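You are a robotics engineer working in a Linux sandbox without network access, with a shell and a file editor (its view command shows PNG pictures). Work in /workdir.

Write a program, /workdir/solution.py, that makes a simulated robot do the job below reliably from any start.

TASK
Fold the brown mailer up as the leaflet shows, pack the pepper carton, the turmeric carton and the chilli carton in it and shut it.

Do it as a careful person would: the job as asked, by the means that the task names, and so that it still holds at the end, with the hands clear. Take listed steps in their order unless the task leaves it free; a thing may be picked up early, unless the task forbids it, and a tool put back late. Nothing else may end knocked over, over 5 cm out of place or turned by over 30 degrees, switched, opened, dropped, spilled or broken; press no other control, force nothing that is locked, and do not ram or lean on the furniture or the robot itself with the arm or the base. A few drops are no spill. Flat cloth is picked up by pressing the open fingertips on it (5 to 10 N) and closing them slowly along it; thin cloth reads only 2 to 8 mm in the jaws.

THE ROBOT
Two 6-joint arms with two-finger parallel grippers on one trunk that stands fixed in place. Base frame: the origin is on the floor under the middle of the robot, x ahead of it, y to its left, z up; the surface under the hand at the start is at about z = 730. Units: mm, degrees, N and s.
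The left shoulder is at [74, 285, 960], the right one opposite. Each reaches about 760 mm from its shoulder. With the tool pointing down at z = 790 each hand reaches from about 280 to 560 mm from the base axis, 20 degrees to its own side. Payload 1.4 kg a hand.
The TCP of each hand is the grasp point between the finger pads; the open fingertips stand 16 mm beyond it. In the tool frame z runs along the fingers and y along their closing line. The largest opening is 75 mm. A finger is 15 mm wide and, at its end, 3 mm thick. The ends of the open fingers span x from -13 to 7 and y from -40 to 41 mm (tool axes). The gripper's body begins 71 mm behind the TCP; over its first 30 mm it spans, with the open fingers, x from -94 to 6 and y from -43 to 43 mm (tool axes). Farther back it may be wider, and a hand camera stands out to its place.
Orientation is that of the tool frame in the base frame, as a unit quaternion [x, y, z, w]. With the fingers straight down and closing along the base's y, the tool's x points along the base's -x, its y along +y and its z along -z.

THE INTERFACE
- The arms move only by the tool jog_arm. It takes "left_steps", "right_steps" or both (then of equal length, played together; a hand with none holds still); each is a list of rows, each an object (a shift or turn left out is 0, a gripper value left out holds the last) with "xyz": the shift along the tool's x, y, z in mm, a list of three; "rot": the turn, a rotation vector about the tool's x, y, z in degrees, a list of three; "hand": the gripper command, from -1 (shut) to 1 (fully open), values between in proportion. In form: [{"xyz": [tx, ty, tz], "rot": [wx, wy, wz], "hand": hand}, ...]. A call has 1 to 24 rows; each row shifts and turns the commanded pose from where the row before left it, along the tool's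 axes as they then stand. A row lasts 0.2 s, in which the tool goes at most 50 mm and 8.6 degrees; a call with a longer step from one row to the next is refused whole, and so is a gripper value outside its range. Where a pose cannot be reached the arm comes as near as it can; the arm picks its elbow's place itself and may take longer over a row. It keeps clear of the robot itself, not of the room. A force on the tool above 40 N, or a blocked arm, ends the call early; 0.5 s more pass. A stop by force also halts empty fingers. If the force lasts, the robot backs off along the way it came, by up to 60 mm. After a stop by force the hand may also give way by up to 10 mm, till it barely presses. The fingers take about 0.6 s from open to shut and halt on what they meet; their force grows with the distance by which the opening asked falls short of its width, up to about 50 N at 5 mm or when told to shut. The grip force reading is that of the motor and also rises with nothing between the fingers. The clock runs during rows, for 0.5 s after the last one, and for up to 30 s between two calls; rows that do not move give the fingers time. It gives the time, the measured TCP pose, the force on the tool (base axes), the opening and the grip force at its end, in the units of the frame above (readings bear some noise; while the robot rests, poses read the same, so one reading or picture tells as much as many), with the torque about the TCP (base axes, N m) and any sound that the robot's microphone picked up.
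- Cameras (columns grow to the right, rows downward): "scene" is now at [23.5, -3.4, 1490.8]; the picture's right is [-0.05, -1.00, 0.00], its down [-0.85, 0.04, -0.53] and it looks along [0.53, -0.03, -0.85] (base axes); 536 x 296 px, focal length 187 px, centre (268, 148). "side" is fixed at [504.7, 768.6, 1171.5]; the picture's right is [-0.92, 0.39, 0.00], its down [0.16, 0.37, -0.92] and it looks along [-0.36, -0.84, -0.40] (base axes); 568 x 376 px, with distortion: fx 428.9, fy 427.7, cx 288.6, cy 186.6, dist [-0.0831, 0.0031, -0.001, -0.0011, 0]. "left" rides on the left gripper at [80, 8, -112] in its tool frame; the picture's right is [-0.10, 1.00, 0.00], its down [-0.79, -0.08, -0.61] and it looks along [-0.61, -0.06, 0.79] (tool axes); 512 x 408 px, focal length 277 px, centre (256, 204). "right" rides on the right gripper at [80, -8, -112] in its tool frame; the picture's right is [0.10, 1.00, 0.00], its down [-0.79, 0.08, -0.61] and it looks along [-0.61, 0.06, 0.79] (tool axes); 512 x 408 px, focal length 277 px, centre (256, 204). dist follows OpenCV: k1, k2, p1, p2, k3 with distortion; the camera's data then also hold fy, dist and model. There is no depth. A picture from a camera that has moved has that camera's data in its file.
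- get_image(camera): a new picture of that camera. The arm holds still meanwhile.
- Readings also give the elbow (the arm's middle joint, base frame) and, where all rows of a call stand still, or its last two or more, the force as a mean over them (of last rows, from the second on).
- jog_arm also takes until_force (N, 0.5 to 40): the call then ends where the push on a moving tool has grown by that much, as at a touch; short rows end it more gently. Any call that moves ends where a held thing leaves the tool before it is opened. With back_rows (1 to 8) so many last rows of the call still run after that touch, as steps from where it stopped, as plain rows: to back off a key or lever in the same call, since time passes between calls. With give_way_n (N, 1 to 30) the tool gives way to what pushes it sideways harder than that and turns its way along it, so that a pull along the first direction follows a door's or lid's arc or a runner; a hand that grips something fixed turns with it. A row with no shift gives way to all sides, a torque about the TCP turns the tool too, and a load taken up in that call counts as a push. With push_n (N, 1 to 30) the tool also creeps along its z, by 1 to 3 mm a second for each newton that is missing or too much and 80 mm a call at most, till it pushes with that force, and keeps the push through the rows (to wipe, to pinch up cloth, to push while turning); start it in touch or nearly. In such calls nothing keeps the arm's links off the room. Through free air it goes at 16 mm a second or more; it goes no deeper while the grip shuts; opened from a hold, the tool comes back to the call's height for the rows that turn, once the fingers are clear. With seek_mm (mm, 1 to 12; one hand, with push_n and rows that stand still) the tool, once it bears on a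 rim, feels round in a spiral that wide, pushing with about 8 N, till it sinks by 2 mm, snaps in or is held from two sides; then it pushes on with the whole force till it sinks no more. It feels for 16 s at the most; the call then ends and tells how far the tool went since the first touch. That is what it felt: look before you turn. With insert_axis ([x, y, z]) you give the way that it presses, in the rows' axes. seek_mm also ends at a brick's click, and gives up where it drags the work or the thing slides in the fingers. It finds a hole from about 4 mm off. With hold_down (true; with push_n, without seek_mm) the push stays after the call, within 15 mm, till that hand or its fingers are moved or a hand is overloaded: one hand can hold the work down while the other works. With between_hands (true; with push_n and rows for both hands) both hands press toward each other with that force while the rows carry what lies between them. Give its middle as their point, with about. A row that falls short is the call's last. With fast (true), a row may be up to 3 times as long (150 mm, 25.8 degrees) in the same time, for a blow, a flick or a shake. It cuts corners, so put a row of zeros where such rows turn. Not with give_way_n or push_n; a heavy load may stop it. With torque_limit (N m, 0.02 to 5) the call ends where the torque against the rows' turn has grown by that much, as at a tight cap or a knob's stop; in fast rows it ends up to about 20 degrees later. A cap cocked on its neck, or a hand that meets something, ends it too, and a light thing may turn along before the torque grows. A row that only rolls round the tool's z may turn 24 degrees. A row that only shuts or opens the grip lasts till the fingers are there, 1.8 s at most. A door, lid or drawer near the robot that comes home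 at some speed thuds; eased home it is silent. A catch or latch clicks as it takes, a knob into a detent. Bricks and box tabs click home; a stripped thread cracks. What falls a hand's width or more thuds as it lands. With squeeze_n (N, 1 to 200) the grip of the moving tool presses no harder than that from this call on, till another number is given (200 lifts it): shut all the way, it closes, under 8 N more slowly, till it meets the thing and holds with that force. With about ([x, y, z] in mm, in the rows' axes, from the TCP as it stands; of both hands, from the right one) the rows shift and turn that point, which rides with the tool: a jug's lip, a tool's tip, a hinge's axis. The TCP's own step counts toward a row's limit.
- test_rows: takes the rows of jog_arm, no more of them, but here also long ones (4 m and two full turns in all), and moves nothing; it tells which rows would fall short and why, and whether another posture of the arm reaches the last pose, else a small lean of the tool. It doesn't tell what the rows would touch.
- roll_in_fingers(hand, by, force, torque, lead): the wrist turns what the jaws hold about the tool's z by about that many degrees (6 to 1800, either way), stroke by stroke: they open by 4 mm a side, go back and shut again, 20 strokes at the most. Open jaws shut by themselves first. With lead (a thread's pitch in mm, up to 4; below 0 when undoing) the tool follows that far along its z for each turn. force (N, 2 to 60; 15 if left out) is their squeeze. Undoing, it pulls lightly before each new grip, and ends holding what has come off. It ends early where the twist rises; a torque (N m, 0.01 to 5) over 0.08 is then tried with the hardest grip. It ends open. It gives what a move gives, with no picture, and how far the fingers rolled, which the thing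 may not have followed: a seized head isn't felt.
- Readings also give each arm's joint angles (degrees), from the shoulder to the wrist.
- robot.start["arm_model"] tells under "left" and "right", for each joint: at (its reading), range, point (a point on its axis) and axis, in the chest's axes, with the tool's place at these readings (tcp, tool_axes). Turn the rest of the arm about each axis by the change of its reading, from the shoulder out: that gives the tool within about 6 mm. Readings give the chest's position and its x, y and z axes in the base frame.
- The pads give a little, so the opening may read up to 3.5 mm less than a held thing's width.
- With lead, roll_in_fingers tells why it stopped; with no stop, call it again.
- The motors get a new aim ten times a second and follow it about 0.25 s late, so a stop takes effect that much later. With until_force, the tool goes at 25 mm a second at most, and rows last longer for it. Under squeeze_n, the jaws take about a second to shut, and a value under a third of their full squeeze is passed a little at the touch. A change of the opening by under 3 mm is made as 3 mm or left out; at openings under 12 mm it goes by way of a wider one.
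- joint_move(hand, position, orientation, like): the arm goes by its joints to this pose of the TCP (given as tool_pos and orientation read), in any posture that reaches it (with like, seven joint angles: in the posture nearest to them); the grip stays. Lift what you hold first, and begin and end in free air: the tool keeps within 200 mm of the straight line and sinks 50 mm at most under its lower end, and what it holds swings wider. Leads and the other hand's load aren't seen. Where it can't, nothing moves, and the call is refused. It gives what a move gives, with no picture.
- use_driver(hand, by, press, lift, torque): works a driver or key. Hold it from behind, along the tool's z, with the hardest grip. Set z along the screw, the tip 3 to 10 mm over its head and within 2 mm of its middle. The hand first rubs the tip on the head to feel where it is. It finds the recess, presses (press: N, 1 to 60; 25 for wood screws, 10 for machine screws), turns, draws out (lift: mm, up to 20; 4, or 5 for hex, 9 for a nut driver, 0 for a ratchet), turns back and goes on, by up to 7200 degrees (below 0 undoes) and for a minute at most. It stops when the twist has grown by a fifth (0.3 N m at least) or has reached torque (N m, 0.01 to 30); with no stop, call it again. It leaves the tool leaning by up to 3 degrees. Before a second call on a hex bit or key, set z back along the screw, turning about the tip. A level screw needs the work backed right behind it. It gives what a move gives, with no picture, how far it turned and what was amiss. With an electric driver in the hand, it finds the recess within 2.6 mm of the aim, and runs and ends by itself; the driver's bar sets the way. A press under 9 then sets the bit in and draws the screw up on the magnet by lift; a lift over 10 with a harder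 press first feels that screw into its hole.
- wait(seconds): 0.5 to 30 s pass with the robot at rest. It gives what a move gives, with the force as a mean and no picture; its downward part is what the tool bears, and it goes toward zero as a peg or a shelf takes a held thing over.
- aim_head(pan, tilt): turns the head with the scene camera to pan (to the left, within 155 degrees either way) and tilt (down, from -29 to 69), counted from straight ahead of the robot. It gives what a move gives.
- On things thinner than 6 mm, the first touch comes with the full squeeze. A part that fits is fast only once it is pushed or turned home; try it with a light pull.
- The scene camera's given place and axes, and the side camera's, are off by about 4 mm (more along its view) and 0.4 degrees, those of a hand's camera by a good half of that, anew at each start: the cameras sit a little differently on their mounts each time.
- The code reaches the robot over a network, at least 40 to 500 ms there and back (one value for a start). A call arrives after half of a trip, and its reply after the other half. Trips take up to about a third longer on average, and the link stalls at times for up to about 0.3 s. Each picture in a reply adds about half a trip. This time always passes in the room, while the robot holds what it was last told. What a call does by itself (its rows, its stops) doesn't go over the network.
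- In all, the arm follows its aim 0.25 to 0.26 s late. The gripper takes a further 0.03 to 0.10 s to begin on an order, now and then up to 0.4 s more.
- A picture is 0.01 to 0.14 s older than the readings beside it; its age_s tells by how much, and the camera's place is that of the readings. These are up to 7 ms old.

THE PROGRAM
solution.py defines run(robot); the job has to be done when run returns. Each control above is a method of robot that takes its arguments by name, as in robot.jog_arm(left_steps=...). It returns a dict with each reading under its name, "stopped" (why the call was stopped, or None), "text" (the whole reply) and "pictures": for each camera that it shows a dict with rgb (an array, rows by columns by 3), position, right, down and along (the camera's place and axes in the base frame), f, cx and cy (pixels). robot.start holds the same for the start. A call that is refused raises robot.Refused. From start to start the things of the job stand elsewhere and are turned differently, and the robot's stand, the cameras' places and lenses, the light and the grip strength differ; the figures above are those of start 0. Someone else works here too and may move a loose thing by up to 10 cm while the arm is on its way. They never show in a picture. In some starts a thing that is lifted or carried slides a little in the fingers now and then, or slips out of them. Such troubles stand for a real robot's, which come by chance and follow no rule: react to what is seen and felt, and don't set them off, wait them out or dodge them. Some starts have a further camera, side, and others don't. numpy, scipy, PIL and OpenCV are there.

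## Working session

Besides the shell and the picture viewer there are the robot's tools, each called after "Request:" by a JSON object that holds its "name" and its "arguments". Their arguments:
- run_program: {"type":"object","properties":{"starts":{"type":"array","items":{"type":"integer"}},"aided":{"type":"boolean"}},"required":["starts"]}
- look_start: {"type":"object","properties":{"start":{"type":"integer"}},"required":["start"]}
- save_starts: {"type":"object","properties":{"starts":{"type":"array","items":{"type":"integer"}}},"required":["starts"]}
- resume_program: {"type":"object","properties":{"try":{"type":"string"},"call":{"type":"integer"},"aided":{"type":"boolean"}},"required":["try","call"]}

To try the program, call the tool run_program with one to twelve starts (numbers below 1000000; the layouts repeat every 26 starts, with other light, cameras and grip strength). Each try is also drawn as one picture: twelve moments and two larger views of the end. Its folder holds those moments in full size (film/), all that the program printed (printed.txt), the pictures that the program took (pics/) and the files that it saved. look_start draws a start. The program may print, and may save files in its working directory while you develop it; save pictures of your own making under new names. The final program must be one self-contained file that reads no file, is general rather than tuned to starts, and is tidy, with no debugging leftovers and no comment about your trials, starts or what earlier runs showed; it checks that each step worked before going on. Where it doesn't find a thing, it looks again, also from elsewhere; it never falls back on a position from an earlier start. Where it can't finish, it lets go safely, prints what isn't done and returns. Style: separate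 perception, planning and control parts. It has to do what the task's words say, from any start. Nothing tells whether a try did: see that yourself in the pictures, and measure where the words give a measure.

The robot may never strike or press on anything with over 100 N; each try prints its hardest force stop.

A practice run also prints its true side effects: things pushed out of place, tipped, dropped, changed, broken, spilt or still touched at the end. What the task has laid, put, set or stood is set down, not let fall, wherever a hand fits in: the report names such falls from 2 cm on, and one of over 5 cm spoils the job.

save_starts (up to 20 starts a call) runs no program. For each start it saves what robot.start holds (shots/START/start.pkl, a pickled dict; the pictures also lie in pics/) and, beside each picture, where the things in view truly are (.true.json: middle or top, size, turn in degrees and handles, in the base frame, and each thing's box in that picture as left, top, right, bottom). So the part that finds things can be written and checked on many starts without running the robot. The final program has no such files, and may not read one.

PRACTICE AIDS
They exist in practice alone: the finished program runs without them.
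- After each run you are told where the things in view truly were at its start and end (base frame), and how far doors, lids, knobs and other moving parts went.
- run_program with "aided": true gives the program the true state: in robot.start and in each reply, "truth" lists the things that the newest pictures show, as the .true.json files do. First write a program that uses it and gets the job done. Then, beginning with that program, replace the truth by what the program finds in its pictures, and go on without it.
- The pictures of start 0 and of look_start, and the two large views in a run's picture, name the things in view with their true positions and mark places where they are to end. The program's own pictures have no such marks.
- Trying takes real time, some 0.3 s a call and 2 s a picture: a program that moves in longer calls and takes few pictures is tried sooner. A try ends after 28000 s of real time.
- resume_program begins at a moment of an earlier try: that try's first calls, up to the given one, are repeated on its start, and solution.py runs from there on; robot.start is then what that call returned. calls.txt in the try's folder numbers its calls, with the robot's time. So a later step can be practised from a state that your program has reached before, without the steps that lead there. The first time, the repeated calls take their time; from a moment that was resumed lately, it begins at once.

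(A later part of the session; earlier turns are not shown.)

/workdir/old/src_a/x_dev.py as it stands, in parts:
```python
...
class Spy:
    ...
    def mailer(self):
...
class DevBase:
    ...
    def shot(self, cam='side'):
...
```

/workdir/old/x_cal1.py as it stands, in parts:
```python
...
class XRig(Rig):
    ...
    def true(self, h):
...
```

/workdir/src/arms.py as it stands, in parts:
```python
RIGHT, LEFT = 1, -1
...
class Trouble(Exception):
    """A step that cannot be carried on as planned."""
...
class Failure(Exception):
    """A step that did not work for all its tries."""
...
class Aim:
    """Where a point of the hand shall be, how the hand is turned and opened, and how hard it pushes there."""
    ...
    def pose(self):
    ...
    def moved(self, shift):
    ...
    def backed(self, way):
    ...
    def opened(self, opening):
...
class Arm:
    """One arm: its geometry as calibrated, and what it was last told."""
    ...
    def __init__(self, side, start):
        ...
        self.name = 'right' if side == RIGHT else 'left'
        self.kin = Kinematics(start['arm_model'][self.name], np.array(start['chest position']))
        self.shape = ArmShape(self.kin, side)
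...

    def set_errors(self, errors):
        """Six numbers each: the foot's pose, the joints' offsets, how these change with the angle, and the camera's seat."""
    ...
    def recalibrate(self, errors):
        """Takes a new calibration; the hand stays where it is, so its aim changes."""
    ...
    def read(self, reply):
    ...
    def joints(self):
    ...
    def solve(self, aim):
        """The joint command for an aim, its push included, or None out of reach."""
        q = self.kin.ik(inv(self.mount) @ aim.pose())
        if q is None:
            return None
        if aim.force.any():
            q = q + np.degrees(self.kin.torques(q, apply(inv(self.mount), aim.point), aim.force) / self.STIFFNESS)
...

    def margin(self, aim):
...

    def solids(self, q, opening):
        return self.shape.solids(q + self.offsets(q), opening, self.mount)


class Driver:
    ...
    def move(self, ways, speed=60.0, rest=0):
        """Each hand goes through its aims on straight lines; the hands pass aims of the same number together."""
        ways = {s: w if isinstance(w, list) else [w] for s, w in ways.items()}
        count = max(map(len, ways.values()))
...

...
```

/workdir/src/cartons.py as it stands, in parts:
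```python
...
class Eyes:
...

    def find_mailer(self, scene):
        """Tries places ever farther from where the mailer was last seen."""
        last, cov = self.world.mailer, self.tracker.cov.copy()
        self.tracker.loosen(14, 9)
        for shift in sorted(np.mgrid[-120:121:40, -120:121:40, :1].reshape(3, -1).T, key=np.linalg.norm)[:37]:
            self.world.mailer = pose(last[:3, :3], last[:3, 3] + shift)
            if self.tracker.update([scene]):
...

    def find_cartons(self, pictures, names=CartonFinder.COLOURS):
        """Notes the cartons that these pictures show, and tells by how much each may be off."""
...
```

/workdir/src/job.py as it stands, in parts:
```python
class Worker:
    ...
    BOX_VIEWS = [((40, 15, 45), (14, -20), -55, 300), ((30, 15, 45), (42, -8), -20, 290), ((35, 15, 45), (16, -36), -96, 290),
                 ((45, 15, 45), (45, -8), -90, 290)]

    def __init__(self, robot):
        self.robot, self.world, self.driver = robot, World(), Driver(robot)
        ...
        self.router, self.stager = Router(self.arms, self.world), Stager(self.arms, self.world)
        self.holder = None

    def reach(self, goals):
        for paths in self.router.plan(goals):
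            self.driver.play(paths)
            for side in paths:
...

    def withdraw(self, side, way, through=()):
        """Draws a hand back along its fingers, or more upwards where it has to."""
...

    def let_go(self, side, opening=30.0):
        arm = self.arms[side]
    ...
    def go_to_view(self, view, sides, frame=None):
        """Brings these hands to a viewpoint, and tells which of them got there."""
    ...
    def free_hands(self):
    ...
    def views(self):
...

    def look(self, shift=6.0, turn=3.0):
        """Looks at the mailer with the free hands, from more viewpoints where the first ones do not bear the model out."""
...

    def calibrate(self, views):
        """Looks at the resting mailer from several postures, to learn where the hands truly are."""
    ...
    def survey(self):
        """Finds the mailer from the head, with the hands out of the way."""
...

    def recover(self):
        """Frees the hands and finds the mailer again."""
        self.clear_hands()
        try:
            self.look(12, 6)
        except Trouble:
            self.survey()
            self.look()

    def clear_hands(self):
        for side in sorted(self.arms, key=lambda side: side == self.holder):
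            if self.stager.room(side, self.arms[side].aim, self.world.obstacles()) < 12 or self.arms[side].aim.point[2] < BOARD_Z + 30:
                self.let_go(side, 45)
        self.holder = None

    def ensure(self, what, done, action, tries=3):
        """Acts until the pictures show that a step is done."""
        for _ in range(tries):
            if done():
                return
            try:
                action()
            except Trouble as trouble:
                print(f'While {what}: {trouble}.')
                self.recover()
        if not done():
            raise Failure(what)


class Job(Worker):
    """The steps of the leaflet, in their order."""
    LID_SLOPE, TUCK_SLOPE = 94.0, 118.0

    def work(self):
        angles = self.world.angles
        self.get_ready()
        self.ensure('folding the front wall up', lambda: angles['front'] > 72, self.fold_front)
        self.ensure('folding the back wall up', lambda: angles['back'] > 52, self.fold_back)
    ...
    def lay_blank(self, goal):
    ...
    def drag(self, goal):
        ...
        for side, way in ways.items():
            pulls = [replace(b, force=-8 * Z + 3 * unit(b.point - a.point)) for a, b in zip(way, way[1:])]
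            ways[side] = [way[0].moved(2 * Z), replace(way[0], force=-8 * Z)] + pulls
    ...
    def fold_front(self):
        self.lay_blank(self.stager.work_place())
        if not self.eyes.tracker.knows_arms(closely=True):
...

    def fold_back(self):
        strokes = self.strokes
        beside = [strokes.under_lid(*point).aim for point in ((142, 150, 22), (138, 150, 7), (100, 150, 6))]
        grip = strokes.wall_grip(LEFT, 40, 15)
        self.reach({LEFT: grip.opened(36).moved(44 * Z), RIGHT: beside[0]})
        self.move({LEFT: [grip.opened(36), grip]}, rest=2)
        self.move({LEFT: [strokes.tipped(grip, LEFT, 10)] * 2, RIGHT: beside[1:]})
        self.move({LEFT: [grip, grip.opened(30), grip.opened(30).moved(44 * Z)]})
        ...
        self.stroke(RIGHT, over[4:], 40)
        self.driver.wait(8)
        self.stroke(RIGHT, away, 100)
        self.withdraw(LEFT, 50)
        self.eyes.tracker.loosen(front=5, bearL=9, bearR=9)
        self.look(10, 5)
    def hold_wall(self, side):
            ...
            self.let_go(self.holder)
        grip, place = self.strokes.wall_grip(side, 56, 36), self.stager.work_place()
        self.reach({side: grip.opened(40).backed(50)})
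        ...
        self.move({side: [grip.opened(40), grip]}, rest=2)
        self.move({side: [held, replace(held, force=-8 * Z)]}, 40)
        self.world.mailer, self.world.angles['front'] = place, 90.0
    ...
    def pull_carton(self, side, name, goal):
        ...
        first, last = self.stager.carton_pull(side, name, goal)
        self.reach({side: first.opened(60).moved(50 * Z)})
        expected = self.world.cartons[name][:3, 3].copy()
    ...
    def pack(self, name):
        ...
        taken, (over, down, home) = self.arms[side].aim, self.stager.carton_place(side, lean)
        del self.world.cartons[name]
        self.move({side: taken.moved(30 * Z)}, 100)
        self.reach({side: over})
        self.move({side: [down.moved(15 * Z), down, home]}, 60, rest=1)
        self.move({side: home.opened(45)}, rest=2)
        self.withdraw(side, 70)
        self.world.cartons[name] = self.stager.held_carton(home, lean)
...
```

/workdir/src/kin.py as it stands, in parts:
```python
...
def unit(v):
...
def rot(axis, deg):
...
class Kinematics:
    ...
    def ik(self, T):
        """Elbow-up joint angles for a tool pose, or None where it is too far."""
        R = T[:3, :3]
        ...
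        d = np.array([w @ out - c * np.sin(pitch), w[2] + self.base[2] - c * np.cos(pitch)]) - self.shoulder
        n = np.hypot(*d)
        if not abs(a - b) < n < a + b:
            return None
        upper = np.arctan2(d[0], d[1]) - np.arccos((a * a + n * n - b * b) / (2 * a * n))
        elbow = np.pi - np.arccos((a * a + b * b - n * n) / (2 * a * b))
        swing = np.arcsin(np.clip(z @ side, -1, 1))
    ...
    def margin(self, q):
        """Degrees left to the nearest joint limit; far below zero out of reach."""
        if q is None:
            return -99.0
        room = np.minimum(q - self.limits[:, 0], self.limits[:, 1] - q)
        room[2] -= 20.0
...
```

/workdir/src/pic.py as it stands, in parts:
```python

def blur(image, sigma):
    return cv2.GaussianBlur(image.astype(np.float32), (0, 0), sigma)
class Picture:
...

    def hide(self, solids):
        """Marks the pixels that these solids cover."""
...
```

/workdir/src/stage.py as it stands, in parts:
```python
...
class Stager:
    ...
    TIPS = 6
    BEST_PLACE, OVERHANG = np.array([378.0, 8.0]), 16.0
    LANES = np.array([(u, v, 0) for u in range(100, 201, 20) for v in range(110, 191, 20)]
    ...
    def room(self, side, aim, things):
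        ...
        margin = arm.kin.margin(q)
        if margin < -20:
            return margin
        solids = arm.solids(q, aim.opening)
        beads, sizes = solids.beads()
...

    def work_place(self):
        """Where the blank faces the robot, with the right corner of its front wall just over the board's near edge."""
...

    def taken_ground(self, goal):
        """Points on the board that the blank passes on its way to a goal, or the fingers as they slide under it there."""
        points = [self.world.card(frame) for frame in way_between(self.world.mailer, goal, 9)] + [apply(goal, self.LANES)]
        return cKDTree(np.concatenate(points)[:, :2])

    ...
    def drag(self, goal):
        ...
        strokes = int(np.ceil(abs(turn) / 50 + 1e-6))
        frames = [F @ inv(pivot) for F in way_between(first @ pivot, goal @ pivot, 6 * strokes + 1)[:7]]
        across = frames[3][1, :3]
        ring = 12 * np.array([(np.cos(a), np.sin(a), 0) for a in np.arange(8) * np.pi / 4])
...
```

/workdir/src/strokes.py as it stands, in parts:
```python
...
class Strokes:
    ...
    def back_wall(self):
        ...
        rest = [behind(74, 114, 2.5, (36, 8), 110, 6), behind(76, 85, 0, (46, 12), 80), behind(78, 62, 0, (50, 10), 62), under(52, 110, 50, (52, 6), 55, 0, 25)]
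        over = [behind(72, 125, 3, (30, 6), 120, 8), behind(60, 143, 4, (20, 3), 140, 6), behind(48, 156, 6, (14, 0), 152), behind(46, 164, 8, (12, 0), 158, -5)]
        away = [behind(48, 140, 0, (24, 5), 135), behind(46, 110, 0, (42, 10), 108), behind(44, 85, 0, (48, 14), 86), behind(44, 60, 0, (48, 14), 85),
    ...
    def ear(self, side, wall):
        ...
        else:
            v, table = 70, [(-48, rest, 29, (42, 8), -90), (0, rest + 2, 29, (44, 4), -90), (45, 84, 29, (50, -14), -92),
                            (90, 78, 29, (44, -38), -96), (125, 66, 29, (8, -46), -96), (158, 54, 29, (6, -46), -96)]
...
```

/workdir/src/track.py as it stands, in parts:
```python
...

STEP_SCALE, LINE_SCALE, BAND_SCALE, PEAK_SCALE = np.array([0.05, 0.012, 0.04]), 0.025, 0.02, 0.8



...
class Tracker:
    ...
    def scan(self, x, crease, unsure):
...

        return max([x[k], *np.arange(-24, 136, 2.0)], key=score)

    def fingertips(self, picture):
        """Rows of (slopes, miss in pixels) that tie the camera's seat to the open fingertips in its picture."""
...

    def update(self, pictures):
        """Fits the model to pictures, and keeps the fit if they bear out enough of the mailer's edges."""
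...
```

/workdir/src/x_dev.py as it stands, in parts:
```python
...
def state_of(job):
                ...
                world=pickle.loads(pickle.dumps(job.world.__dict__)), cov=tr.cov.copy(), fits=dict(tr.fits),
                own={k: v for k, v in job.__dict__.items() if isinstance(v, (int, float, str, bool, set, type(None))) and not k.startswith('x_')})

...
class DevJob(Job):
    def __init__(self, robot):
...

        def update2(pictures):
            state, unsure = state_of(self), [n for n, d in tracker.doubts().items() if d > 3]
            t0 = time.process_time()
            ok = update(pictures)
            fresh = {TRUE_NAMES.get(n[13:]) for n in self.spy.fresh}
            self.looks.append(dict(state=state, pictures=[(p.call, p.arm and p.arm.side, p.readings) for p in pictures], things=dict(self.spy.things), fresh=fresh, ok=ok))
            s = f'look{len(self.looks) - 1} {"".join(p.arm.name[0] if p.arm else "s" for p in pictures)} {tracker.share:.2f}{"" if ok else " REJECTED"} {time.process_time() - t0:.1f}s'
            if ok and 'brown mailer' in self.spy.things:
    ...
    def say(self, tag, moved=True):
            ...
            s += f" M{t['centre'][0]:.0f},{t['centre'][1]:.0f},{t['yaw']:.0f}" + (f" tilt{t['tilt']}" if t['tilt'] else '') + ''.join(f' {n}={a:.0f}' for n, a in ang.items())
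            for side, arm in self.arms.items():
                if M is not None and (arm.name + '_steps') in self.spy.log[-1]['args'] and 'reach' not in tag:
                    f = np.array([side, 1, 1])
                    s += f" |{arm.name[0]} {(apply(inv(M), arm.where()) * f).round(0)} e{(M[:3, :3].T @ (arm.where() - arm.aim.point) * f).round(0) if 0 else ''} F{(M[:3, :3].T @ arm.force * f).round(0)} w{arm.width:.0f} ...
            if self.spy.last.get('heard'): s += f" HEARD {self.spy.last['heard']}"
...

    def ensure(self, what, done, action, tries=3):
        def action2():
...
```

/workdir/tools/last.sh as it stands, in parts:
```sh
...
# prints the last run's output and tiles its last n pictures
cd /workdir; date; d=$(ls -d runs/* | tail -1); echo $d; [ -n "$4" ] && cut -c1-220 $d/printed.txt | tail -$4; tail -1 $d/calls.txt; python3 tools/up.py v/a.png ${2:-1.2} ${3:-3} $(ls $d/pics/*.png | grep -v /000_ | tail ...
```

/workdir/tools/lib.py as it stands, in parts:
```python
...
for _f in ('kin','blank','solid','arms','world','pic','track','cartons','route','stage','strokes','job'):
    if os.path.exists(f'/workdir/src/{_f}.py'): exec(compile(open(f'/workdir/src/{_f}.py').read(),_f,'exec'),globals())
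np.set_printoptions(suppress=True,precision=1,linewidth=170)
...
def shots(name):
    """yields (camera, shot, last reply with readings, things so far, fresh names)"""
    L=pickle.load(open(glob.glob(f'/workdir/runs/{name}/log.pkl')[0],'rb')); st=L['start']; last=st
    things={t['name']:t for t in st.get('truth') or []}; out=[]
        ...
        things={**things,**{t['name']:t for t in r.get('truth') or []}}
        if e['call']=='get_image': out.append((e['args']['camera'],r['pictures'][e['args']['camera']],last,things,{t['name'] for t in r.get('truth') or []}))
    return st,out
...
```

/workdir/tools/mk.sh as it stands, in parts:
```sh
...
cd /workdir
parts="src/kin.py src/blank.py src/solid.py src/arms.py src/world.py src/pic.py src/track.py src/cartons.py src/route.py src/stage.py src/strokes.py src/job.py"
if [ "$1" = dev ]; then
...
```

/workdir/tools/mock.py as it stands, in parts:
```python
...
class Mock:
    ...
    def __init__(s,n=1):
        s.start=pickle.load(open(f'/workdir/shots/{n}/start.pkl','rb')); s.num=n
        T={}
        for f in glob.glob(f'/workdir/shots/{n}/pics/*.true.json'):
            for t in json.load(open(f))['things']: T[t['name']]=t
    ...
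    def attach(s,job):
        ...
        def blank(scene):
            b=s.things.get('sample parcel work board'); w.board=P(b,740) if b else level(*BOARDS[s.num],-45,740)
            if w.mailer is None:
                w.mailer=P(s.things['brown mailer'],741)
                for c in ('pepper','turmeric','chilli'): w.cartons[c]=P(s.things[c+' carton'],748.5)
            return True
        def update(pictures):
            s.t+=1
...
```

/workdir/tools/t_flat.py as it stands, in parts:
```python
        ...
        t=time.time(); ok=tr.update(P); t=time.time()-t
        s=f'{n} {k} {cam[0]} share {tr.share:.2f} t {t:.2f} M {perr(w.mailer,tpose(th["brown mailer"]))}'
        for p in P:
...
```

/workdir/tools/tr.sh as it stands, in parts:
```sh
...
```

View /workdir/start0/pics/000_side.png

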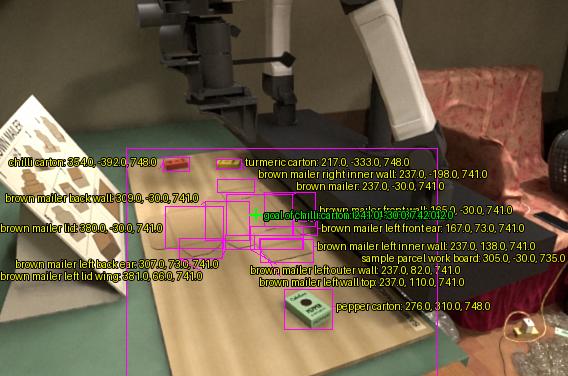

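```bash
cd /workdir && cp -r src old/src_033 && python3 - <<'Q'
import re
def sub(f,a,b,n=1):
    s=open(f).read(); assert s.count(a)>=1,(f,a); open(f,'w').write(s.replace(a,b) if n==0 else s.replace(a,b,n))
k='src/kin.py'
sub(k,'"""Elbow-up joint angles for a tool pose, or None where it is too far."""','"""Elbow-up joint angles for a tool pose. Where it is too far, the elbow is overstretched."""')
sub(k,'''        n = np.hypot(*d)
        if not abs(a - b) < n < a + b:
            return None
''','''        n = np.clip(np.hypot(*d), abs(a - b) + 1, a + b - 1e-6)
''')
sub(k,'''elbow = np.pi - np.arccos((a * a + b * b - n * n) / (2 * a * b))''','''elbow = np.pi - np.arccos((a * a + b * b - n * n) / (2 * a * b)) - (np.hypot(*d) - n) / 100''')
sub(k,'''        """Degrees left to the nearest joint limit; far below zero out of reach."""
        if q is None:
            return -99.0
''','''        """Degrees left to the nearest joint limit."""
''')
a='src/arms.py'
sub(a,'''        """The joint command for an aim, its push included, or None out of reach."""
        q = self.kin.ik(inv(self.mount) @ aim.pose())
        if q is None:
            return None
''','''        """The joint command for an aim, its push included."""
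        q = self.kin.ik(inv(self.mount) @ aim.pose())
''')
sub(a,'''    def solids(self, q, opening):
        return self.shape''','''    def nearest(self, aim):
        """The aim, with the hand leaned about its point as little as the joints need."""
        if self.margin(aim) > 1.5:
            return aim
        leaned = lambda turn: replace(aim, R=from_rotvec(turn) @ aim.R)
        turn, _ = climb(lambda turn: min(self.margin(leaned(turn)), 2) - 0.2 * np.linalg.norm(turn), np.zeros(3), [4, 4, 4])
        return leaned(turn) if np.linalg.norm(turn) < 16 else aim

    def solids(self, q, opening):
        return self.shape''')
sub(a,"ways = {s: w if isinstance(w, list) else [w] for s, w in ways.items()}","ways = {s: [self.arms[s].nearest(aim) for aim in (w if isinstance(w, list) else [w])] for s, w in ways.items()}")
t='src/track.py'
sub(t,"np.arange(-24, 136, 2.0)","np.arange(-46, 136, 2.0)")
sub(t,'''    def fingertips(self, picture):''','''    def hunt(self, pictures):
        """Poses far around the last known one at which the mailer's edges lie best on like edges of the pictures."""
        world, yaws = self.world, np.arange(-52, 53, 4.0)
        shifts = np.mgrid[-138:139:6, -138:139:6, :1].reshape(3, -1).T
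        scores = np.zeros((len(yaws), len(shifts)))
        for picture in pictures:
            maps = picture.edge_maps()
            for row, yaw in zip(scores, yaws):
                seen = Sighting(picture, world.mailer @ pose(rot(Z, yaw)), world.board, world.angles, 1, EDGES.panel < EDGES.BOARD)
                if len(seen.index):
                    pixels = np.clip(picture.project(seen.points + shifts[:, None])[0] + 0.5, 0, np.array(maps.shape[1::-1]) - 1).astype(int)
                    ways = np.rint(np.arctan2(*seen.normals.T[::-1]) / np.pi * maps.shape[2]).astype(int) % maps.shape[2]
                    row += maps[pixels[..., 1], pixels[..., 0], ways] @ seen.weight
        for _ in range(3):
            k, n = np.unravel_index(scores.argmax(), scores.shape)
            yield level(*(world.mailer[:3, 3] + shifts[n])[:2], heading(world.mailer) + yaws[k], BOARD_Z + 1)
            scores[np.ix_(np.abs(yaws - yaws[k]) < 10, np.linalg.norm(shifts - shifts[n], axis=1) < 20)] = -np.inf

    def find_again(self, pictures):
        """Fits the model to pictures in which the mailer may be far from where it was."""
        last = self.world.mailer
        self.loosen(5, 3)
        for self.world.mailer in list(self.hunt(pictures)):
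            if self.update(pictures):
                return True
        self.world.mailer = last
        return False

    def fingertips(self, picture):''')
p='src/pic.py'
sub(p,'''    def hide(self, solids):''','''    def edge_maps(self):
        """For twelve directions, how surely an edge across that direction passes near each pixel."""
        slopes = np.array([cv2.Sobel(blur(self.tones, 0.8), -1, *order) / 3 / STEP_SCALE for order in ((1, 0), (0, 1))])
        free, maps = cv2.erode(self.free, np.ones((7, 7)), borderValue=0), []
        for angle in np.arange(12) * np.pi / 12:
            c, s = np.cos(angle), np.sin(angle)
            across, along = (np.linalg.norm(a * slopes[0] + b * slopes[1], axis=2) for a, b in ((c, s), (-s, c)))
            edge = blur(cv2.dilate(np.tanh(np.maximum(across - 2 * along - 0.3, 0)) * free, np.ones((3, 3))), 1.5)
            maps.append((edge - blur(edge, 12)) * free)
        return np.dstack(maps)

    def hide(self, solids):''')
sub(p,'''def blur(''','''STEP_SCALE = np.array([0.05, 0.012, 0.04])


def blur(''')
sub(t,"STEP_SCALE, LINE_SCALE, BAND_SCALE, PEAK_SCALE = np.array([0.05, 0.012, 0.04]), 0.025, 0.02, 0.8\n\n","LINE_SCALE, BAND_SCALE, PEAK_SCALE = 0.025, 0.02, 0.8\n")
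c='src/cartons.py'
s=open(c).read(); i=s.index('    def find_mailer'); j=s.index('    def find_cartons'); open(c,'w').write(s[:i]+s[j:])
Q
cat > tools/replay.py <<'Q'
# offline replay of the looks of a dev run
from lib import *
class FakeRobot:
    def __init__(s,start): s.start=start
def load(name):
    d=glob.glob(f'/workdir/runs/{name}')[0]; L=pickle.load(open(d+'/log.pkl','rb')); L['dir']=d
    L['files']=sorted(glob.glob(d+'/pics/*.png')); return L
def rgb_of(L,call):
    cam=L['log'][call]['args']['camera']; pos=np.array(L['log'][call]['reply']['shot']['position'])
    calls=[k for k,e in enumerate(L['log']) if e['call']=='get_image' and e['args']['camera']==cam]
    files=[f for f in L['files'] if f.endswith('_'+cam+'.png')]
    f=files[len(files)-len(calls)+calls.index(call)]
    return cv2.imread(f)[...,::-1].copy(),f
def setup(L,k):
    look=L['looks'][k]; st=look['state']; world=World(); world.__dict__.update(pickle.loads(pickle.dumps(st['world'])))
    arms={s:Arm(s,L['start']) for s in (RIGHT,LEFT)}
    for s,(command,aim,opening,errors,reading,width) in st['arms'].items():
        a=arms[s]; a.set_errors(errors); a.command,a.aim,a.sent_opening,a.reading,a.width=command,Aim(**aim),opening,reading,width
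    tr=Tracker(arms,world); tr.cov=st['cov'].copy(); tr.fits=dict(st['fits']); pics=[]
    for call,side,readings in look['pictures']:
        for s,(r,w) in readings.items(): arms[s].reading,arms[s].width=r,w
        rgb,f=rgb_of(L,call); shot=dict(L['log'][call]['reply']['shot'],rgb=rgb)
        p=Picture(shot,arms.get(side)); p.hide(PLATFORM); p.shot=shot; p.file=f
        for o in arms.values(): p.hide(o.solids(o.joints(),o.width))
        pics.append(p)
    return tr,world,pics,look
def show(tr,pics,name='r',cols=2):
    ims=[]
    for p in pics:
        seen=[s for s in tr.sightings if s.picture is p]
        ims.append(draw(p.shot,seen[0],p,f'{tr.share:.2f}') if seen else p.shot['rgb'])
    tile(ims,cols,name)
Q
cat tools/dev.py | head -30; ls runs/033_start12/pics | head -8; W=150 tools/tr.sh 033_start12 "folding the back" 40
```

```text
import sys,pickle,glob; sys.path.insert(0,'/workdir/src')
from kin import *
np.set_printoptions(suppress=True,precision=2,linewidth=170)
def load(n):
    return pickle.load(open(glob.glob(f'/workdir/runs/{n:03d}_*/log.pkl')[0],'rb'))
def campose(p):
    R=np.column_stack([p['right'],p['down'],p['along']]); U,_,V=np.linalg.svd(R)
    return pose(U@V,p['position'])
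def Kof(p): return np.array([[p['f'],0,p['cx']],[0,p.get('fy',p['f']),p['cy']],[0,0,1.]])
def truthM(tr):
    t=[t for t in tr if t['name']=='brown mailer'][0]
    return pose(rot(Z,t['yaw']),t['centre'])
def ortho(p,C,s=2.0,box=(-230,-130,230,270),z=0.8):
    # C: camera in mailer frame
    W=inv(C); H=Kof(p)@np.column_stack([W[:3,0],W[:3,1],W[:3,3]+z*W[:3,2]])
    A=np.array([[1/s,0,box[0]],[0,-1/s,box[3]],[0,0,1]])
    return cv2.warpPerspective(p['rgb'],H@A,(int((box[2]-box[0])*s),int((box[3]-box[1])*s)),flags=cv2.WARP_INVERSE_MAP|cv2.INTER_LINEAR)
def tile(ims,cols,out,sc=1):
    ims=[cv2.resize(i,None,fx=sc,fy=sc,interpolation=cv2.INTER_CUBIC if sc>1 else cv2.INTER_AREA) if sc!=1 else i for i in ims]
    ims=[np.dstack([i]*3) if i.ndim==2 else i for i in ims]
    h=max(i.shape[0] for i in ims); w=max(i.shape[1] for i in ims)
    M=np.zeros(((len(ims)+cols-1)//cols*h,cols*w,3),np.uint8)
    for k,i in enumerate(ims): M[k//cols*h:k//cols*h+i.shape[0],k%cols*w:k%cols*w+i.shape[1]]=i
    cv2.imwrite('/workdir/v/'+out+'.png',M[...,::-1])
000_left.json
000_left.png
000_right.json
000_right.png
000_scene.json
000_scene.png
000_side.json
000_side.png
#70 136s == folding the back wall up
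#72 145s fold_back M380,4,-87 front=90 |l [ 40 -45  38] F[ 1 -0  3] w1
#73 147s fold_back M380,5,-87 tilt9 outerL=7 bearL=4 |r [101 149   6] F[-0 -4  0] w0 |l [ 48 -43  47] F[-2  2  5] w1
#74 150s fold_back M379,5,-86 tilt4 outerL=2 front=76 wingR=3 |l [ 39 -45  79] F[-0  0 -2] w30
#75 156s press/reach M379,6,-86 tilt4 bearL=1
#76 157s fold_back/press M380,5,-85 back=6 wingR=12 |l [ 70 -10  -1] F[ 8 -1 17] w0
#78 165s fold_back M377,1,-87 bearL=-1 back=58 lid=2 wingR=23 |r [ 53 110  49] F[-0  4 -3] w0
#79 168s fold_back M374,3,-87 back=56 |l [133 -11  -0] F[ 7 -1 18] w0
#80 171s fold_back M371,1,-89 outerL=-0 wingL=-3 back=128 |r [54 -3 56] F[ 0  0 -2] w0
#81 173s fold_back M371,1,-89 bearL=-20 back=152 lid=21 bearR=-19 wingR=16 |r [ 54 -18  22] F[ 3  1 21] w0
#82 182s TROUBLE the right hand does not reach [ 463. -123.  786.]
#83 184s let_go/withdraw M370,0,-89 bearL=-39 fearL=-3 back=123 lid=6 bearR=-39 |r [61  2 61] F[-2  2 -1] w45
#84 186s let_go/withdraw M358,5,-88 back=113 |l [161 -15  40] F[-1  1 -2] w45
#85 190s go_to_view/reach M324,-14,-109 back=106
#87 190s look14 rl 0.28 REJECTED 2.2s
#90 196s look15 rlrl 0.30 REJECTED 4.0s
#91 205s go_to_view/reach M324,37,-122 back=99 front=52
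#93 205s look16 rlrlrl 0.28 REJECTED 7.2s
#96 216s look17 rlrlrlrl 0.28 REJECTED 9.7s
#99 232s look18 s 0.45 REJECTED 1.0s
#99 232s look19 s 0.31 REJECTED 0.8s
#99 232s look20 s 0.38 REJECTED 0.9s
#99 232s look21 s 0.38 REJECTED 1.2s
#99 232s look22 s 0.33 REJECTED 0.9s
#99 232s look23 s 0.43 REJECTED 0.8s
#99 232s look24 s 0.40 REJECTED 0.8s
#99 232s look25 s 0.38 REJECTED 0.6s
#99 232s look26 s 0.39 REJECTED 0.7s
#99 232s look27 s 0.45 REJECTED 0.6s
#99 232s look28 s 0.45 REJECTED 0.6s
#99 232s look29 s 0.39 REJECTED 0.7s
#99 232s look30 s 0.38 REJECTED 0.7s
#99 232s look31 s 0.37 REJECTED 0.7s
#99 232s look32 s 0.46 REJECTED 0.7s
#99 232s look33 s 0.38 REJECTED 0.8s
#99 232s look34 s 0.40 REJECTED 0.7s
#99 232s look35 s 0.41 REJECTED 0.9s
#99 232s look36 s 0.40 REJECTED 0.9s
#99 232s look37 s 0.35 REJECTED 0.9s
#99 232s look38 s 0.39 REJECTED 0.9s
```

```bash
cd /workdir && cat > tools/t_hunt.py <<'Q'
from replay import *
rng=np.random.default_rng(1)
for name,ks in (('033_start12',[14,15,18]),('033_start1',[9,22,23]),('033_start3',[24]),('033_start7',[22])):
    L=load(name)
    for k in ks:
        for trial in range(1 if name.endswith('12') else 3):
            tr,w,pics,look=setup(L,k); pics=pics[-2:]
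            T=tpose(look['things']['brown mailer'],741)
            if not name.endswith('12'):
                a=rng.uniform(0,6.3); w.mailer=level(*(T[:2,3]+rng.uniform(40,100)*np.array([np.cos(a),np.sin(a)])),heading(T)+rng.uniform(-30,30),741)
            e0=perr(w.mailer,T); t0=time.time(); C=list(tr.hunt(pics)); t1=time.time()
            ok=tr.find_again(pics)
            print(name,k,e0,'->',[perr(c,T).round().tolist() for c in C],f'{t1-t0:.1f}s',ok,f'{tr.share:.2f}',perr(w.mailer,T),{n:round(w.angles[n]) for n in ('back','lid','front','bearL')})
Q
cd tools && python3 t_hunt.py
```

```text
033_start12 14 [-36.9  43.2  22.4] -> [[-2.0, 201.0, 62.0], [-6.0, -10.0, 2.0], [38.0, -7.0, -2.0]] 3.4s True 0.66 [-1.1 -0.2 -0.2] {'back': 106, 'lid': 6, 'front': 73, 'bearL': 1}
033_start12 15 [-36.9  43.2  22.4] -> [[49.0, -3.0, -2.0], [123.0, 3.0, 2.0], [11.0, -4.0, -2.0]] 3.5s True 0.63 [51.8 -0.3 -0. ] {'back': 128, 'lid': 3, 'front': 75, 'bearL': 1}
033_start12 18 [-1.9 60.  35.4] -> [[-4.0, -5.0, 3.0], [50.0, 0.0, 3.0], [-55.0, -2.0, -1.0]] 1.5s True 0.68 [-2.1 -0.9  0.8] {'back': 157, 'lid': -22, 'front': 75, 'bearL': 2}
033_start1 9 [  1.3 -97.  -21.4] -> [[2.0, -1.0, -1.0], [-52.0, -3.0, 3.0], [62.0, -5.0, -1.0]] 3.1s True 0.84 [ 2.4 -3.  -0.1] {'back': 0, 'lid': 0, 'front': 1, 'bearL': 1}
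033_start1 9 [21.6 54.6 -4.6] -> [[5.0, -4.0, -1.0], [-19.0, -3.0, -1.0], [60.0, -2.0, -1.0]] 3.1s True 0.84 [ 2.4 -3.1 -0.1] {'back': 0, 'lid': 0, 'front': 1, 'bearL': 1}
033_start1 9 [58.6 27.   3. ] -> [[2.0, -5.0, -1.0], [63.0, -3.0, -1.0], [-40.0, -2.0, -1.0]] 2.5s True 0.84 [ 2.4 -3.1 -0.1] {'back': 0, 'lid': 0, 'front': 1, 'bearL': 1}
033_start1 22 [-8.8 84.8  2.3] -> [[3.0, -0.0, -2.0], [-45.0, -3.0, 2.0], [-69.0, -1.0, 2.0]] 2.2s True 0.76 [ 2.3 -1.8 -0.1] {'back': 0, 'lid': 0, 'front': 76, 'bearL': 1}
033_start1 22 [-79.1 -36.9 -11.8] -> [[2.0, -0.0, 0.0], [50.0, -4.0, 0.0], [-47.0, -3.0, 0.0]] 2.4s True 0.77 [ 2.3 -1.8 -0. ] {'back': 0, 'lid': 0, 'front': 76, 'bearL': 1}
033_start1 22 [-16.7 -45.1  -5.8] -> [[4.0, -4.0, -2.0], [-50.0, -1.0, -2.0], [53.0, -2.0, -2.0]] 3.4s True 0.76 [ 2.3 -1.8 -0.1] {'back': 0, 'lid': 0, 'front': 76, 'bearL': 1}
033_start1 23 [-53.1  16.8  15. ] -> [[6.0, -8.0, 3.0], [61.0, -3.0, 3.0], [1.0, -2.0, -9.0]] 2.8s True 0.83 [ 1.5 -2.2  0.2] {'back': 98, 'lid': 2, 'front': 59, 'bearL': -40}
033_start1 23 [-68.  -12.3  28.8] -> [[4.0, -2.0, 1.0], [-44.0, -13.0, -3.0], [58.0, -2.0, 1.0]] 3.4s True 0.81 [ 1.6 -2.1  0.3] {'back': 98, 'lid': 2, 'front': 59, 'bearL': -40}
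033_start1 23 [20.  81.1  2.5] -> [[-70.0, 89.0, -2.0], [6.0, -9.0, 2.0], [61.0, -4.0, 2.0]] 3.8s True 0.83 [ 1.5 -2.2  0.2] {'back': 98, 'lid': 2, 'front': 59, 'bearL': -40}
033_start3 24 [-47.7 -13.6  28.2] -> [[-1.0, -3.0, 0.0], [48.0, -4.0, 0.0], [-43.0, -1.0, 0.0]] 3.4s True 0.83 [-0.3 -4.2 -0.1] {'back': 76, 'lid': 2, 'front': 67, 'bearL': -5}
033_start3 24 [ 10.  -45.9   7.4] -> [[-1.0, 1.0, -1.0], [48.0, -6.0, -1.0], [-49.0, -4.0, -1.0]] 2.0s True 0.83 [-0.4 -4.2 -0.2] {'back': 76, 'lid': 2, 'front': 67, 'bearL': -5}
033_start3 24 [73.7 21.6 25. ] -> [[-3.0, 2.0, 1.0], [46.0, -5.0, 1.0], [-50.0, -3.0, 1.0]] 3.1s True 0.84 [-0.1 -4.  -0.2] {'back': 76, 'lid': 2, 'front': 69, 'bearL': -5}
033_start7 22 [-15.3  70.1  -2.4] -> [[6.0, -9.0, 2.0], [66.0, -11.0, 2.0], [48.0, 170.0, 34.0]] 3.3s True 0.81 [ 3.7  0.7 -0.9] {'back': 98, 'lid': 2, 'front': 57, 'bearL': -40}
033_start7 22 [-27.5  73.5  21.2] -> [[6.0, -12.0, 1.0], [54.0, -1.0, -3.0], [6.0, 0.0, -11.0]] 2.9s True 0.81 [ 3.7  0.6 -0.9] {'back': 98, 'lid': 2, 'front': 57, 'bearL': -40}
033_start7 22 [ 29.5 -47.1  20.4] -> [[7.0, -16.0, 0.0], [61.0, -0.0, 0.0], [1.0, 2.0, -12.0]] 3.1s True 0.81 [ 3.8  0.6 -1. ] {'back': 98, 'lid': 2, 'front': 57, 'bearL': -40}
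```

```bash
cd /workdir && cat > /tmp/ed.py <<'Q'
def sub(f,a,b,n=1):
    f='/workdir/src/'+f+'.py'; s=open(f).read(); assert s.count(a)>=1,(f,a); open(f,'w').write(s.replace(a,b) if n==0 else s.replace(a,b,n))
def cut(f,a,b,new=''):
    f='/workdir/src/'+f+'.py'; s=open(f).read(); i=s.index(a); j=s.index(b,i+1) if b else len(s); open(f,'w').write(s[:i]+new+s[j:])
Q
cp /tmp/ed.py tools/ed.py; cd tools; python3 - <<'Q'
from ed import *
cut('track','    def find_again','    def fingertips')
cut('track','    def update(self',None,'''    def fit(self, start):
        """The share of the mailer's edges that the pictures bear out, the state and its covariance, from a first guess."""
        cov = np.diag(np.r_[np.zeros(self.KEPT.stop), self.ROCK_SPREAD, self.WOBBLE_SPREAD * len(self.pictures)] ** 2)
        cov[self.KEPT, self.KEPT] = self.cov
        unsure = {name: doubt for name, doubt in self.doubts().items() if doubt > self.UNSURE}
        loose = EDGES.moved_by[:, [CREASES.index(name) for name in unsure]].sum(1)
        sure = loose <= (np.isin(EDGES.panel, [NUMBER[name] for name in unsure]) & (EDGES.mate >= 0))
        prior, x = start.copy(), self.search(start, cov, sure)
        if unsure:
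            x, _ = self.refine(prior, x, cov, sure)
        for crease in unsure:
            k = self.FOLDS.start + CREASES.index(crease)
            prior[k] = x[k] = self.scan(x, crease, unsure)
        x, cov = self.refine(prior, x, cov)
        self.sightings = self.sight(x, 2)
        weight = joined(self.sightings, lambda seen: seen.weight * ~seen.on_board)
        return joined(self.sightings, Sighting.support) @ weight / (weight.sum() + 3), x, cov[self.KEPT, self.KEPT]

    def update(self, pictures, far=False):
        """Fits the model to pictures, near the last pose or far around it, and keeps a fit that they bear out."""
        self.pictures = pictures
        before = self.gather()
        starts = [np.r_[place, before[self.MAILER.stop:]] for place in self.hunt(pictures)] if far else [before]
        self.share, x, cov = max(map(self.fit, starts), key=lambda fit: fit[0])
        self.place_cameras(before)
        if self.share < self.BORNE_OUT:
            return False
        for side, arm in self.arms.items():
            self.fits[side] += any(picture.arm is arm for picture in pictures)
        self.cov = cov
        self.adopt(x)
        return True
''')
sub('track',"yield level(*(world.mailer[:3, 3] + shifts[n])[:2], heading(world.mailer) + yaws[k], BOARD_Z + 1)","yield [*(world.mailer[:3, 3] + shifts[n])[:2], heading(world.mailer) + yaws[k]]")
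sub('track','"""Poses far around the last known one at which','"""Places (x, y, yaw) far around the last one at which')
sub('track','''        for side, arm in self.arms.items():
            arm.recalibrate(x[self.ARM[side]].copy())
''','''        for side, arm in self.arms.items():
            arm.recalibrate(x[self.ARM[side]].copy())
        self.place_cameras(x)
''')
sub('cartons','''    def find_cartons(''','''    def find_mailer(self, scene):
        """Looks in the head's picture for the mailer as it was last folded."""
        self.world.mailer = level(*next(self.tracker.hunt([scene])), BOARD_Z + 1)
        return True

    def find_cartons(''')
# worker
sub('job','''    def reach(self, goals):
''','''    def reach(self, goals):
        goals = {side: self.arms[side].nearest(goal) for side, goal in goals.items()}
''')
sub('job','''                 ((45, 15, 45), (45, -8), -90, 290)]
''','''                 ((45, 15, 45), (45, -8), -90, 290)]
    HIGH_VIEW = ((60, 10, 0), (10, -14), -55, 420)
''')
cut('job','    def look(self','    def calibrate','''    def look(self, shift=6.0, turn=3.0, views=None):
        """Looks at the mailer with the free hands, from more viewpoints where the first ones do not bear the model out."""
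        tracker, pictures = self.eyes.tracker, []
        tracker.loosen(shift, turn, **dict.fromkeys(CREASES, 1.5))
        for view in views or self.views():
            pictures = pictures[-2:] + [self.eyes.picture(side) for side in self.go_to_view(view, self.free_hands())]
            if len(pictures) > 1:
                if tracker.update(pictures):
                    return pictures
                tracker.loosen(6, 3)
                if tracker.update(pictures, far=True):
                    return pictures
        raise Trouble('the mailer is not where it was')

''')
cut('job','    def recover(self','    def ensure','''    def recover(self):
        """Frees the hands and finds the mailer again, from high above it or from the head."""
        for ask_head in (False, True, True):
            try:
                self.clear_hands()
                if ask_head:
                    self.survey()
                self.look(12, 6, [self.HIGH_VIEW])
                return self.look(3, 2)
            except Trouble as trouble:
                print(f'While looking again: {trouble}.')
        raise Failure('finding the mailer again')

    def clear_hands(self):
        """Sets down what is carried, lets go and lifts both hands over all that may stand on the board."""
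        if self.carried:
            (side, aim), self.carried = self.carried, None
            if self.arms[side].width > 34:
                self.reach({side: aim.moved(72 * Z)})
                self.move({side: aim}, 60)
        for side in sorted(self.arms, key=lambda side: side == self.holder):
            arm = self.arms[side]
            if self.stager.room(side, arm.aim, self.world.obstacles()) < 25 or arm.aim.point[2] < BOARD_Z + 70:
                self.let_go(side, 45 if side == self.holder or arm.aim.opening > 20 else 0)
        for side, arm in self.arms.items():
            if (rise := BOARD_Z + 200 - arm.aim.point[2]) > 10:
                self.shift(side, [part * rise * Z for part in (1, 0.7, 0.4, 0)])

    def give_up(self):
        try:
            self.clear_hands()
        except (Trouble, self.robot.Refused) as trouble:
            print(f'The hands are not clear: {trouble}.')

''')
cut('job','    def withdraw(self','    def let_go','''    def shift(self, side, shifts, through=()):
        """Moves a hand by the first of these shifts that it reaches."""
        arm = self.arms[side]
        aims = [(through[-1] if through else arm.aim).moved(shift) for shift in shifts]
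        self.move({side: [*through, next((aim for aim in aims if arm.margin(aim) > 1), aims[-1])]}, 110)

    def withdraw(self, side, way, through=()):
        """Draws a hand back along its fingers, or more upwards where it has to."""
        along = (through[-1] if through else self.arms[side].aim).R[:, 2]
        self.shift(side, [part * way * unit(lift * Z - along) for part in (1, 0.6, 0.3) for lift in (0, 1, 9)], through)

''')
sub('job',"self.holder = None\n\n    def reach","self.holder = self.carried = None\n\n    def reach")
sub('job',"angles['front'] > 72","angles['front'] > 55")
sub('job',"force=-8 * Z + 3 * unit(b.point - a.point)","force=-8 * Z + 6.5 * unit(b.point - a.point)")
sub('job',"self.lay_blank(self.stager.work_place())","self.lay_blank(self.stager.work_place(at_edge=True))")
sub('job','''        grip = strokes.wall_grip(LEFT, 40, 15)
        self.reach({LEFT: grip.opened(36).moved(44 * Z), RIGHT: beside[0]})
        self.move({LEFT: [grip.opened(36), grip]}, rest=2)
''','''        grip = self.pinch_wall(LEFT, 40, 15, {RIGHT: beside[0]})
''')
sub('job','''    def fold_back(self):''','''    def pinch_wall(self, side, u, lean, others=None):
        grip = self.strokes.wall_grip(side, u, lean)
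        slack = 52 * np.cos(np.radians(self.world.angles['front']))
        around = grip.moved(-slack / 2 * self.world.mailer[:3, 1]).opened(30 + abs(slack))
        self.reach({side: around.backed(48), **(others or {})})
        self.move({side: [around, grip]}, rest=2)
        return grip

    def fold_back(self):''')
sub('job',"self.driver.wait(8)","self.driver.wait(4)")
sub('job',"self.eyes.tracker.loosen(front=5, bearL=9, bearR=9)","self.world.angles.update(front=62, bearL=-15, bearR=-15)\n        self.eyes.tracker.loosen(front=9, bearL=9, bearR=9)")
cut('job',"        grip, place = self.strokes.wall_grip(side, 56, 36)","        self.move({side: [held, rep",'''        self.pinch_wall(side, 56, 36)
        place = self.stager.work_place()
        self.holder, held = side, self.strokes.wall_grip(side, 56, 36, place)
''')
sub('job',"self.reach({side: first.opened(60).moved(50 * Z)})","self.reach({side: first.opened(60).moved(50 * Z), -side: self.stager.at_rest(-side)})")
sub('job','''        del self.world.cartons[name]
        self.move({side: taken.moved(30 * Z)}, 100)
''','''        del self.world.cartons[name]
        self.carried = side, taken
        self.move({side: taken.moved(72 * Z)}, 100)
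''')
sub('job','''        self.move({side: home.opened(45)}, rest=2)
''','''        self.carried = None
        self.move({side: home.opened(45)}, rest=2)
''')
sub('strokes',"behind(46, 164, 8, (12, 0), 158, -5)","behind(47, 161, 6, (12, 0), 158, -5)")
sub('strokes',"[(-48, rest, 29, (42, 8), -90)","[(min(self.world.angles[ear + SUFFIX[side]] - 28, -45), rest, 29, (42, 8), -90)")
# stager
cut('stage','    def work_place','    def taken_ground','''    def work_place(self, at_edge=False):
        """Where the mailer faces the robot; at the edge, the right corner of its flat front wall overhangs the board."""
        board, corner = self.world.board, apply(level(0, 0, -90, 0), [70, -87, 0])
        spots = np.mgrid[-400:401, :1 if at_edge else 120:3, :1].reshape(3, -1).T - (BOARD[1] / 2 + self.OVERHANG) * Y
        spots = (apply(board, spots) - corner)[:, :2]
        return level(*spots[np.argmin((spots - self.BEST_PLACE) ** 2 @ [3, 1])], -90, BOARD_Z + 1)

''')
sub('stage',"np.array([378.0, 8.0])","np.array([382.0, 4.0])")
sub('stage',"+ [apply(goal, self.LANES)]","+ [apply(goal, self.LANES)]\n        points.append(apply(self.work_place(), self.LANES[self.LANES[:, 1] < 100]))")
sub('stage','''        if margin < -20:
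            return margin
''','''        if margin < -10:
            return 1.5 * margin
''')
sub('stage','''        frames = [F @ inv(pivot) for F in way_between(first @ pivot, goal @ pivot, 6 * strokes + 1)[:7]]
''','''        frames = [F @ inv(pivot) for F in way_between(first @ pivot, goal @ pivot, 6 * strokes + 1)[:7]]
''')
sub('x_dev','''        def update2(pictures):''','''        def update2(pictures, far=False):''')
sub('x_dev','ok = update(pictures)','ok = update(pictures, far)')
sub('x_dev','''{"" if ok else " REJECTED"}''','''{" FAR" * far}{"" if ok else " REJECTED"}''')
sub('x_dev','''isinstance(v, (int, float, str, bool, set, type(None)))''','''isinstance(v, (int, float, str, bool, set, type(None)))''')
Q
sed -i 's/def update(pictures):/def update(pictures,far=False):/' mock.py; cd ..; tools/mk.sh dev; START=1,5,7,10,13,17 python3 tools/mock.py 2>&1 | cut -c1-170
```

```text
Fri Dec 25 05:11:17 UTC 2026
######## start 1
ALL DONE 447.99999999998886
cpu 26
######## start 5
   3s survey/reach      !!lm=4j4
    TROUBLE no free way (12 mm short)
While laying the blank straight: no free way (12 mm short).
    TROUBLE no free way (12 mm short)
While laying the blank straight: no free way (12 mm short).
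    TROUBLE no free way (12 mm short)
While laying the blank straight: no free way (12 mm short).
    TROUBLE no free way (12 mm short)
While laying the blank straight: no free way (12 mm short).
    TROUBLE no free way (12 mm short)
While laying the blank straight: no free way (12 mm short).
    TROUBLE no free way (12 mm short)
While laying the blank straight: no free way (12 mm short).
    TROUBLE no free way (12 mm short)
While laying the blank straight: no free way (12 mm short).
CRASH ensure:1682 < ensure:2099 < lay_blank:1716 < fold_front:1735 < action2:2093 < ensure:1677 Failure('laying the blank straight')
cpu 15
######## start 7
  23s pull_carton/reach    !!lplat=9
 132s fold_back/press    !!lfloor=-2
 159s go_to_view/reach    !!rm=2j4
 177s fold_ears/reach    !!lfloor=-11
 179s work/fold_ears.0    !!lfloor=-8
 281s roll_side/reach    !!lfloor=-16
 284s work/roll_side    !!lfloor=-15
 429s fold_wing/reach    !!lfloor=-6
 430s shut_lid/fold_wing.0    !!lfloor=-2
ALL DONE 466.099999999988
cpu 35
######## start 10
 130s fold_back/press    !!lfloor=-2
 158s go_to_view/reach    !!rm=2j4
 176s fold_ears/reach    !!lfloor=-11
 178s work/fold_ears.0    !!lfloor=-9
 279s roll_side/reach    !!lfloor=-16
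 283s work/roll_side    !!lfloor=-15
    TROUBLE no free way (25 mm short)
While packing the pepper carton: no free way (25 mm short).
    TROUBLE no free way (25 mm short)
While packing the pepper carton: no free way (25 mm short).
    TROUBLE no free way (25 mm short)
While packing the pepper carton: no free way (25 mm short).
    TROUBLE no free way (25 mm short)
While packing the pepper carton: no free way (25 mm short).
    TROUBLE no free way (25 mm short)
While packing the pepper carton: no free way (25 mm short).
CRASH ensure:1682 < ensure:2099 < work:1699 < run:2118 Failure('packing the pepper carton')
cpu 35
######## start 13
  24s pull_carton/reach    !!lm=4j4
  33s clear_way/pull_carton    !!lplat=2
 131s fold_back/press    !!lfloor=-2
 159s go_to_view/reach    !!rm=2j4
 177s fold_ears/reach    !!lfloor=-11
 178s work/fold_ears.0    !!lfloor=-8
 280s roll_side/reach    !!lfloor=-16
 283s work/roll_side    !!lfloor=-15
 308s pull_carton/reach    !!lplat=4
 430s fold_wing/reach    !!lfloor=-6
 432s shut_lid/fold_wing.0    !!lfloor=-2
ALL DONE 467.4999999999879
cpu 37
######## start 17
 130s fold_back/press    !!lfloor=-2
 157s go_to_view/reach    !!rm=2j4
 175s fold_ears/reach    !!lfloor=-11
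 177s work/fold_ears.0    !!lfloor=-8
 278s roll_side/reach    !!lfloor=-16
 282s work/roll_side    !!lfloor=-15
 427s fold_wing/reach    !!lfloor=-6
 428s shut_lid/fold_wing.0    !!lfloor=-2
ALL DONE 464.0999999999881
cpu 30
```

```bash
cd /workdir/tools && python3 - <<'Q'
from ed import *
sub('stage',":1 if at_edge else 120:3",":1 if at_edge else 28:3")
Q
cat > dbg.py <<'Q'
from lib import *
class R:
    def __init__(s,n): s.start=pickle.load(open(f'/workdir/shots/{n}/start.pkl','rb'))
BOARDS={1:(449,53),2:(520,-18),4:(520,-18),11:(484,-14),15:(414,18),19:(449,-18)}
def job_at(n):
    job=Job(R(n)); T={}
    for f in glob.glob(f'/workdir/shots/{n}/pics/*.true.json'):
        for t in json.load(open(f))['things']: T[t['name']]=t
    w=job.world; b=T.get('sample parcel work board'); w.board=tpose(b,740) if b else level(*BOARDS[n],-45,740)
    w.mailer=tpose(T['brown mailer'],741)
    for c in ('pepper','turmeric','chilli'): w.cartons[c]=tpose(T[c+' carton'],748.5)
    return job
NAMES=[f'f{i}' for i in range(6) for s in 'ab']+['body','motor','cam','rod','j5','l4','j4','fore']
def report(job,side,aim,other=None):
    arm=job.arms[side]; q=arm.solve(aim); so=arm.solids(q,aim.opening); p,r=so.beads()
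    d=(PLATFORM.distances(p)-r)[0]; h=job.world.headroom(p)-r; h[so.owner<6]=99
    s=f'{arm.name} {aim.point} q{q.round()} m{arm.kin.margin(q):.0f} plat {d.min():.0f}{NAMES[so.owner[d.argmin()]]} floor {h.min():.0f}{NAMES[so.owner[h.argmin()]]}'
    if other is not None:
        o=job.arms[-side]; D=o.solids(o.solve(other),other.opening).distances(p)-r; i,j=np.unravel_index(D.argmin(),D.shape); s+=f' arms {D.min():.0f} {NAMES[so.owner[j]]}-{NAMES[i]}'
    print(s)
Q
python3 - <<'Q'
from dbg import *
job=job_at(5); end,ways=job.stager.drag(job.stager.work_place(True))
for k in (0,-1):
    for s in ways: report(job,s,ways[s][k],ways[-s][k])
job=job_at(10); job.world.mailer=job.stager.work_place()
goal=job.stager.free_spot(LEFT,'pepper'); print(goal)
for a in job.stager.carton_pull(LEFT,'pepper',goal):
    report(job,LEFT,a); report(job,LEFT,a.moved(25*Z)); report(job,LEFT,a.opened(60).moved(50*Z)); print(a.R[:,2])
Q
```

```text
right [484.5 -42.4 742. ] q[31. 74. 37. 64. 93. 11.] m15 plat 185fore floor 41f3 arms 68 j5-j5
left [422.9 168.8 742. ] q[21. 45. 94. 35. 92.  1.] m53 plat 166cam floor 41f3 arms 68 j5-j5
right [406.3 -49.3 742. ] q[36. 53. 78. 44. 93. 15.] m44 plat 150cam floor 41f3 arms 70 j5-j5
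left [467.9 161.9 742. ] q[20. 53. 78. 43. 92. -1.] m45 plat 211cam floor 41f3 arms 70 j5-j5
[350. 270.]
left [184. 120. 757.] q[55. 55. 95. 70. 90. -0.] m18 plat 13body floor 16f4
left [184. 120. 782.] q[55. 51. 95. 74. 90. -0.] m14 plat 13f0 floor 41f4
left [184. 120. 807.] q[55. 48. 95. 77. 90. -0.] m11 plat -12f0 floor 66f4
[-0.4  0.5 -0.8]
left [374.4 292.  757. ] q[  1.  27. 121.  22.  90.  -0.] m34 plat 105cam floor 19body
left [374.4 292.  782. ] q[  1.  23. 120.  27.  90.  -0.] m35 plat 110cam floor 31body
left [374.4 292.  807. ] q[  1.  20. 117.  33.  90.  -0.] m38 plat 118cam floor 29f4
[ 0.2 -0.  -1. ]
```

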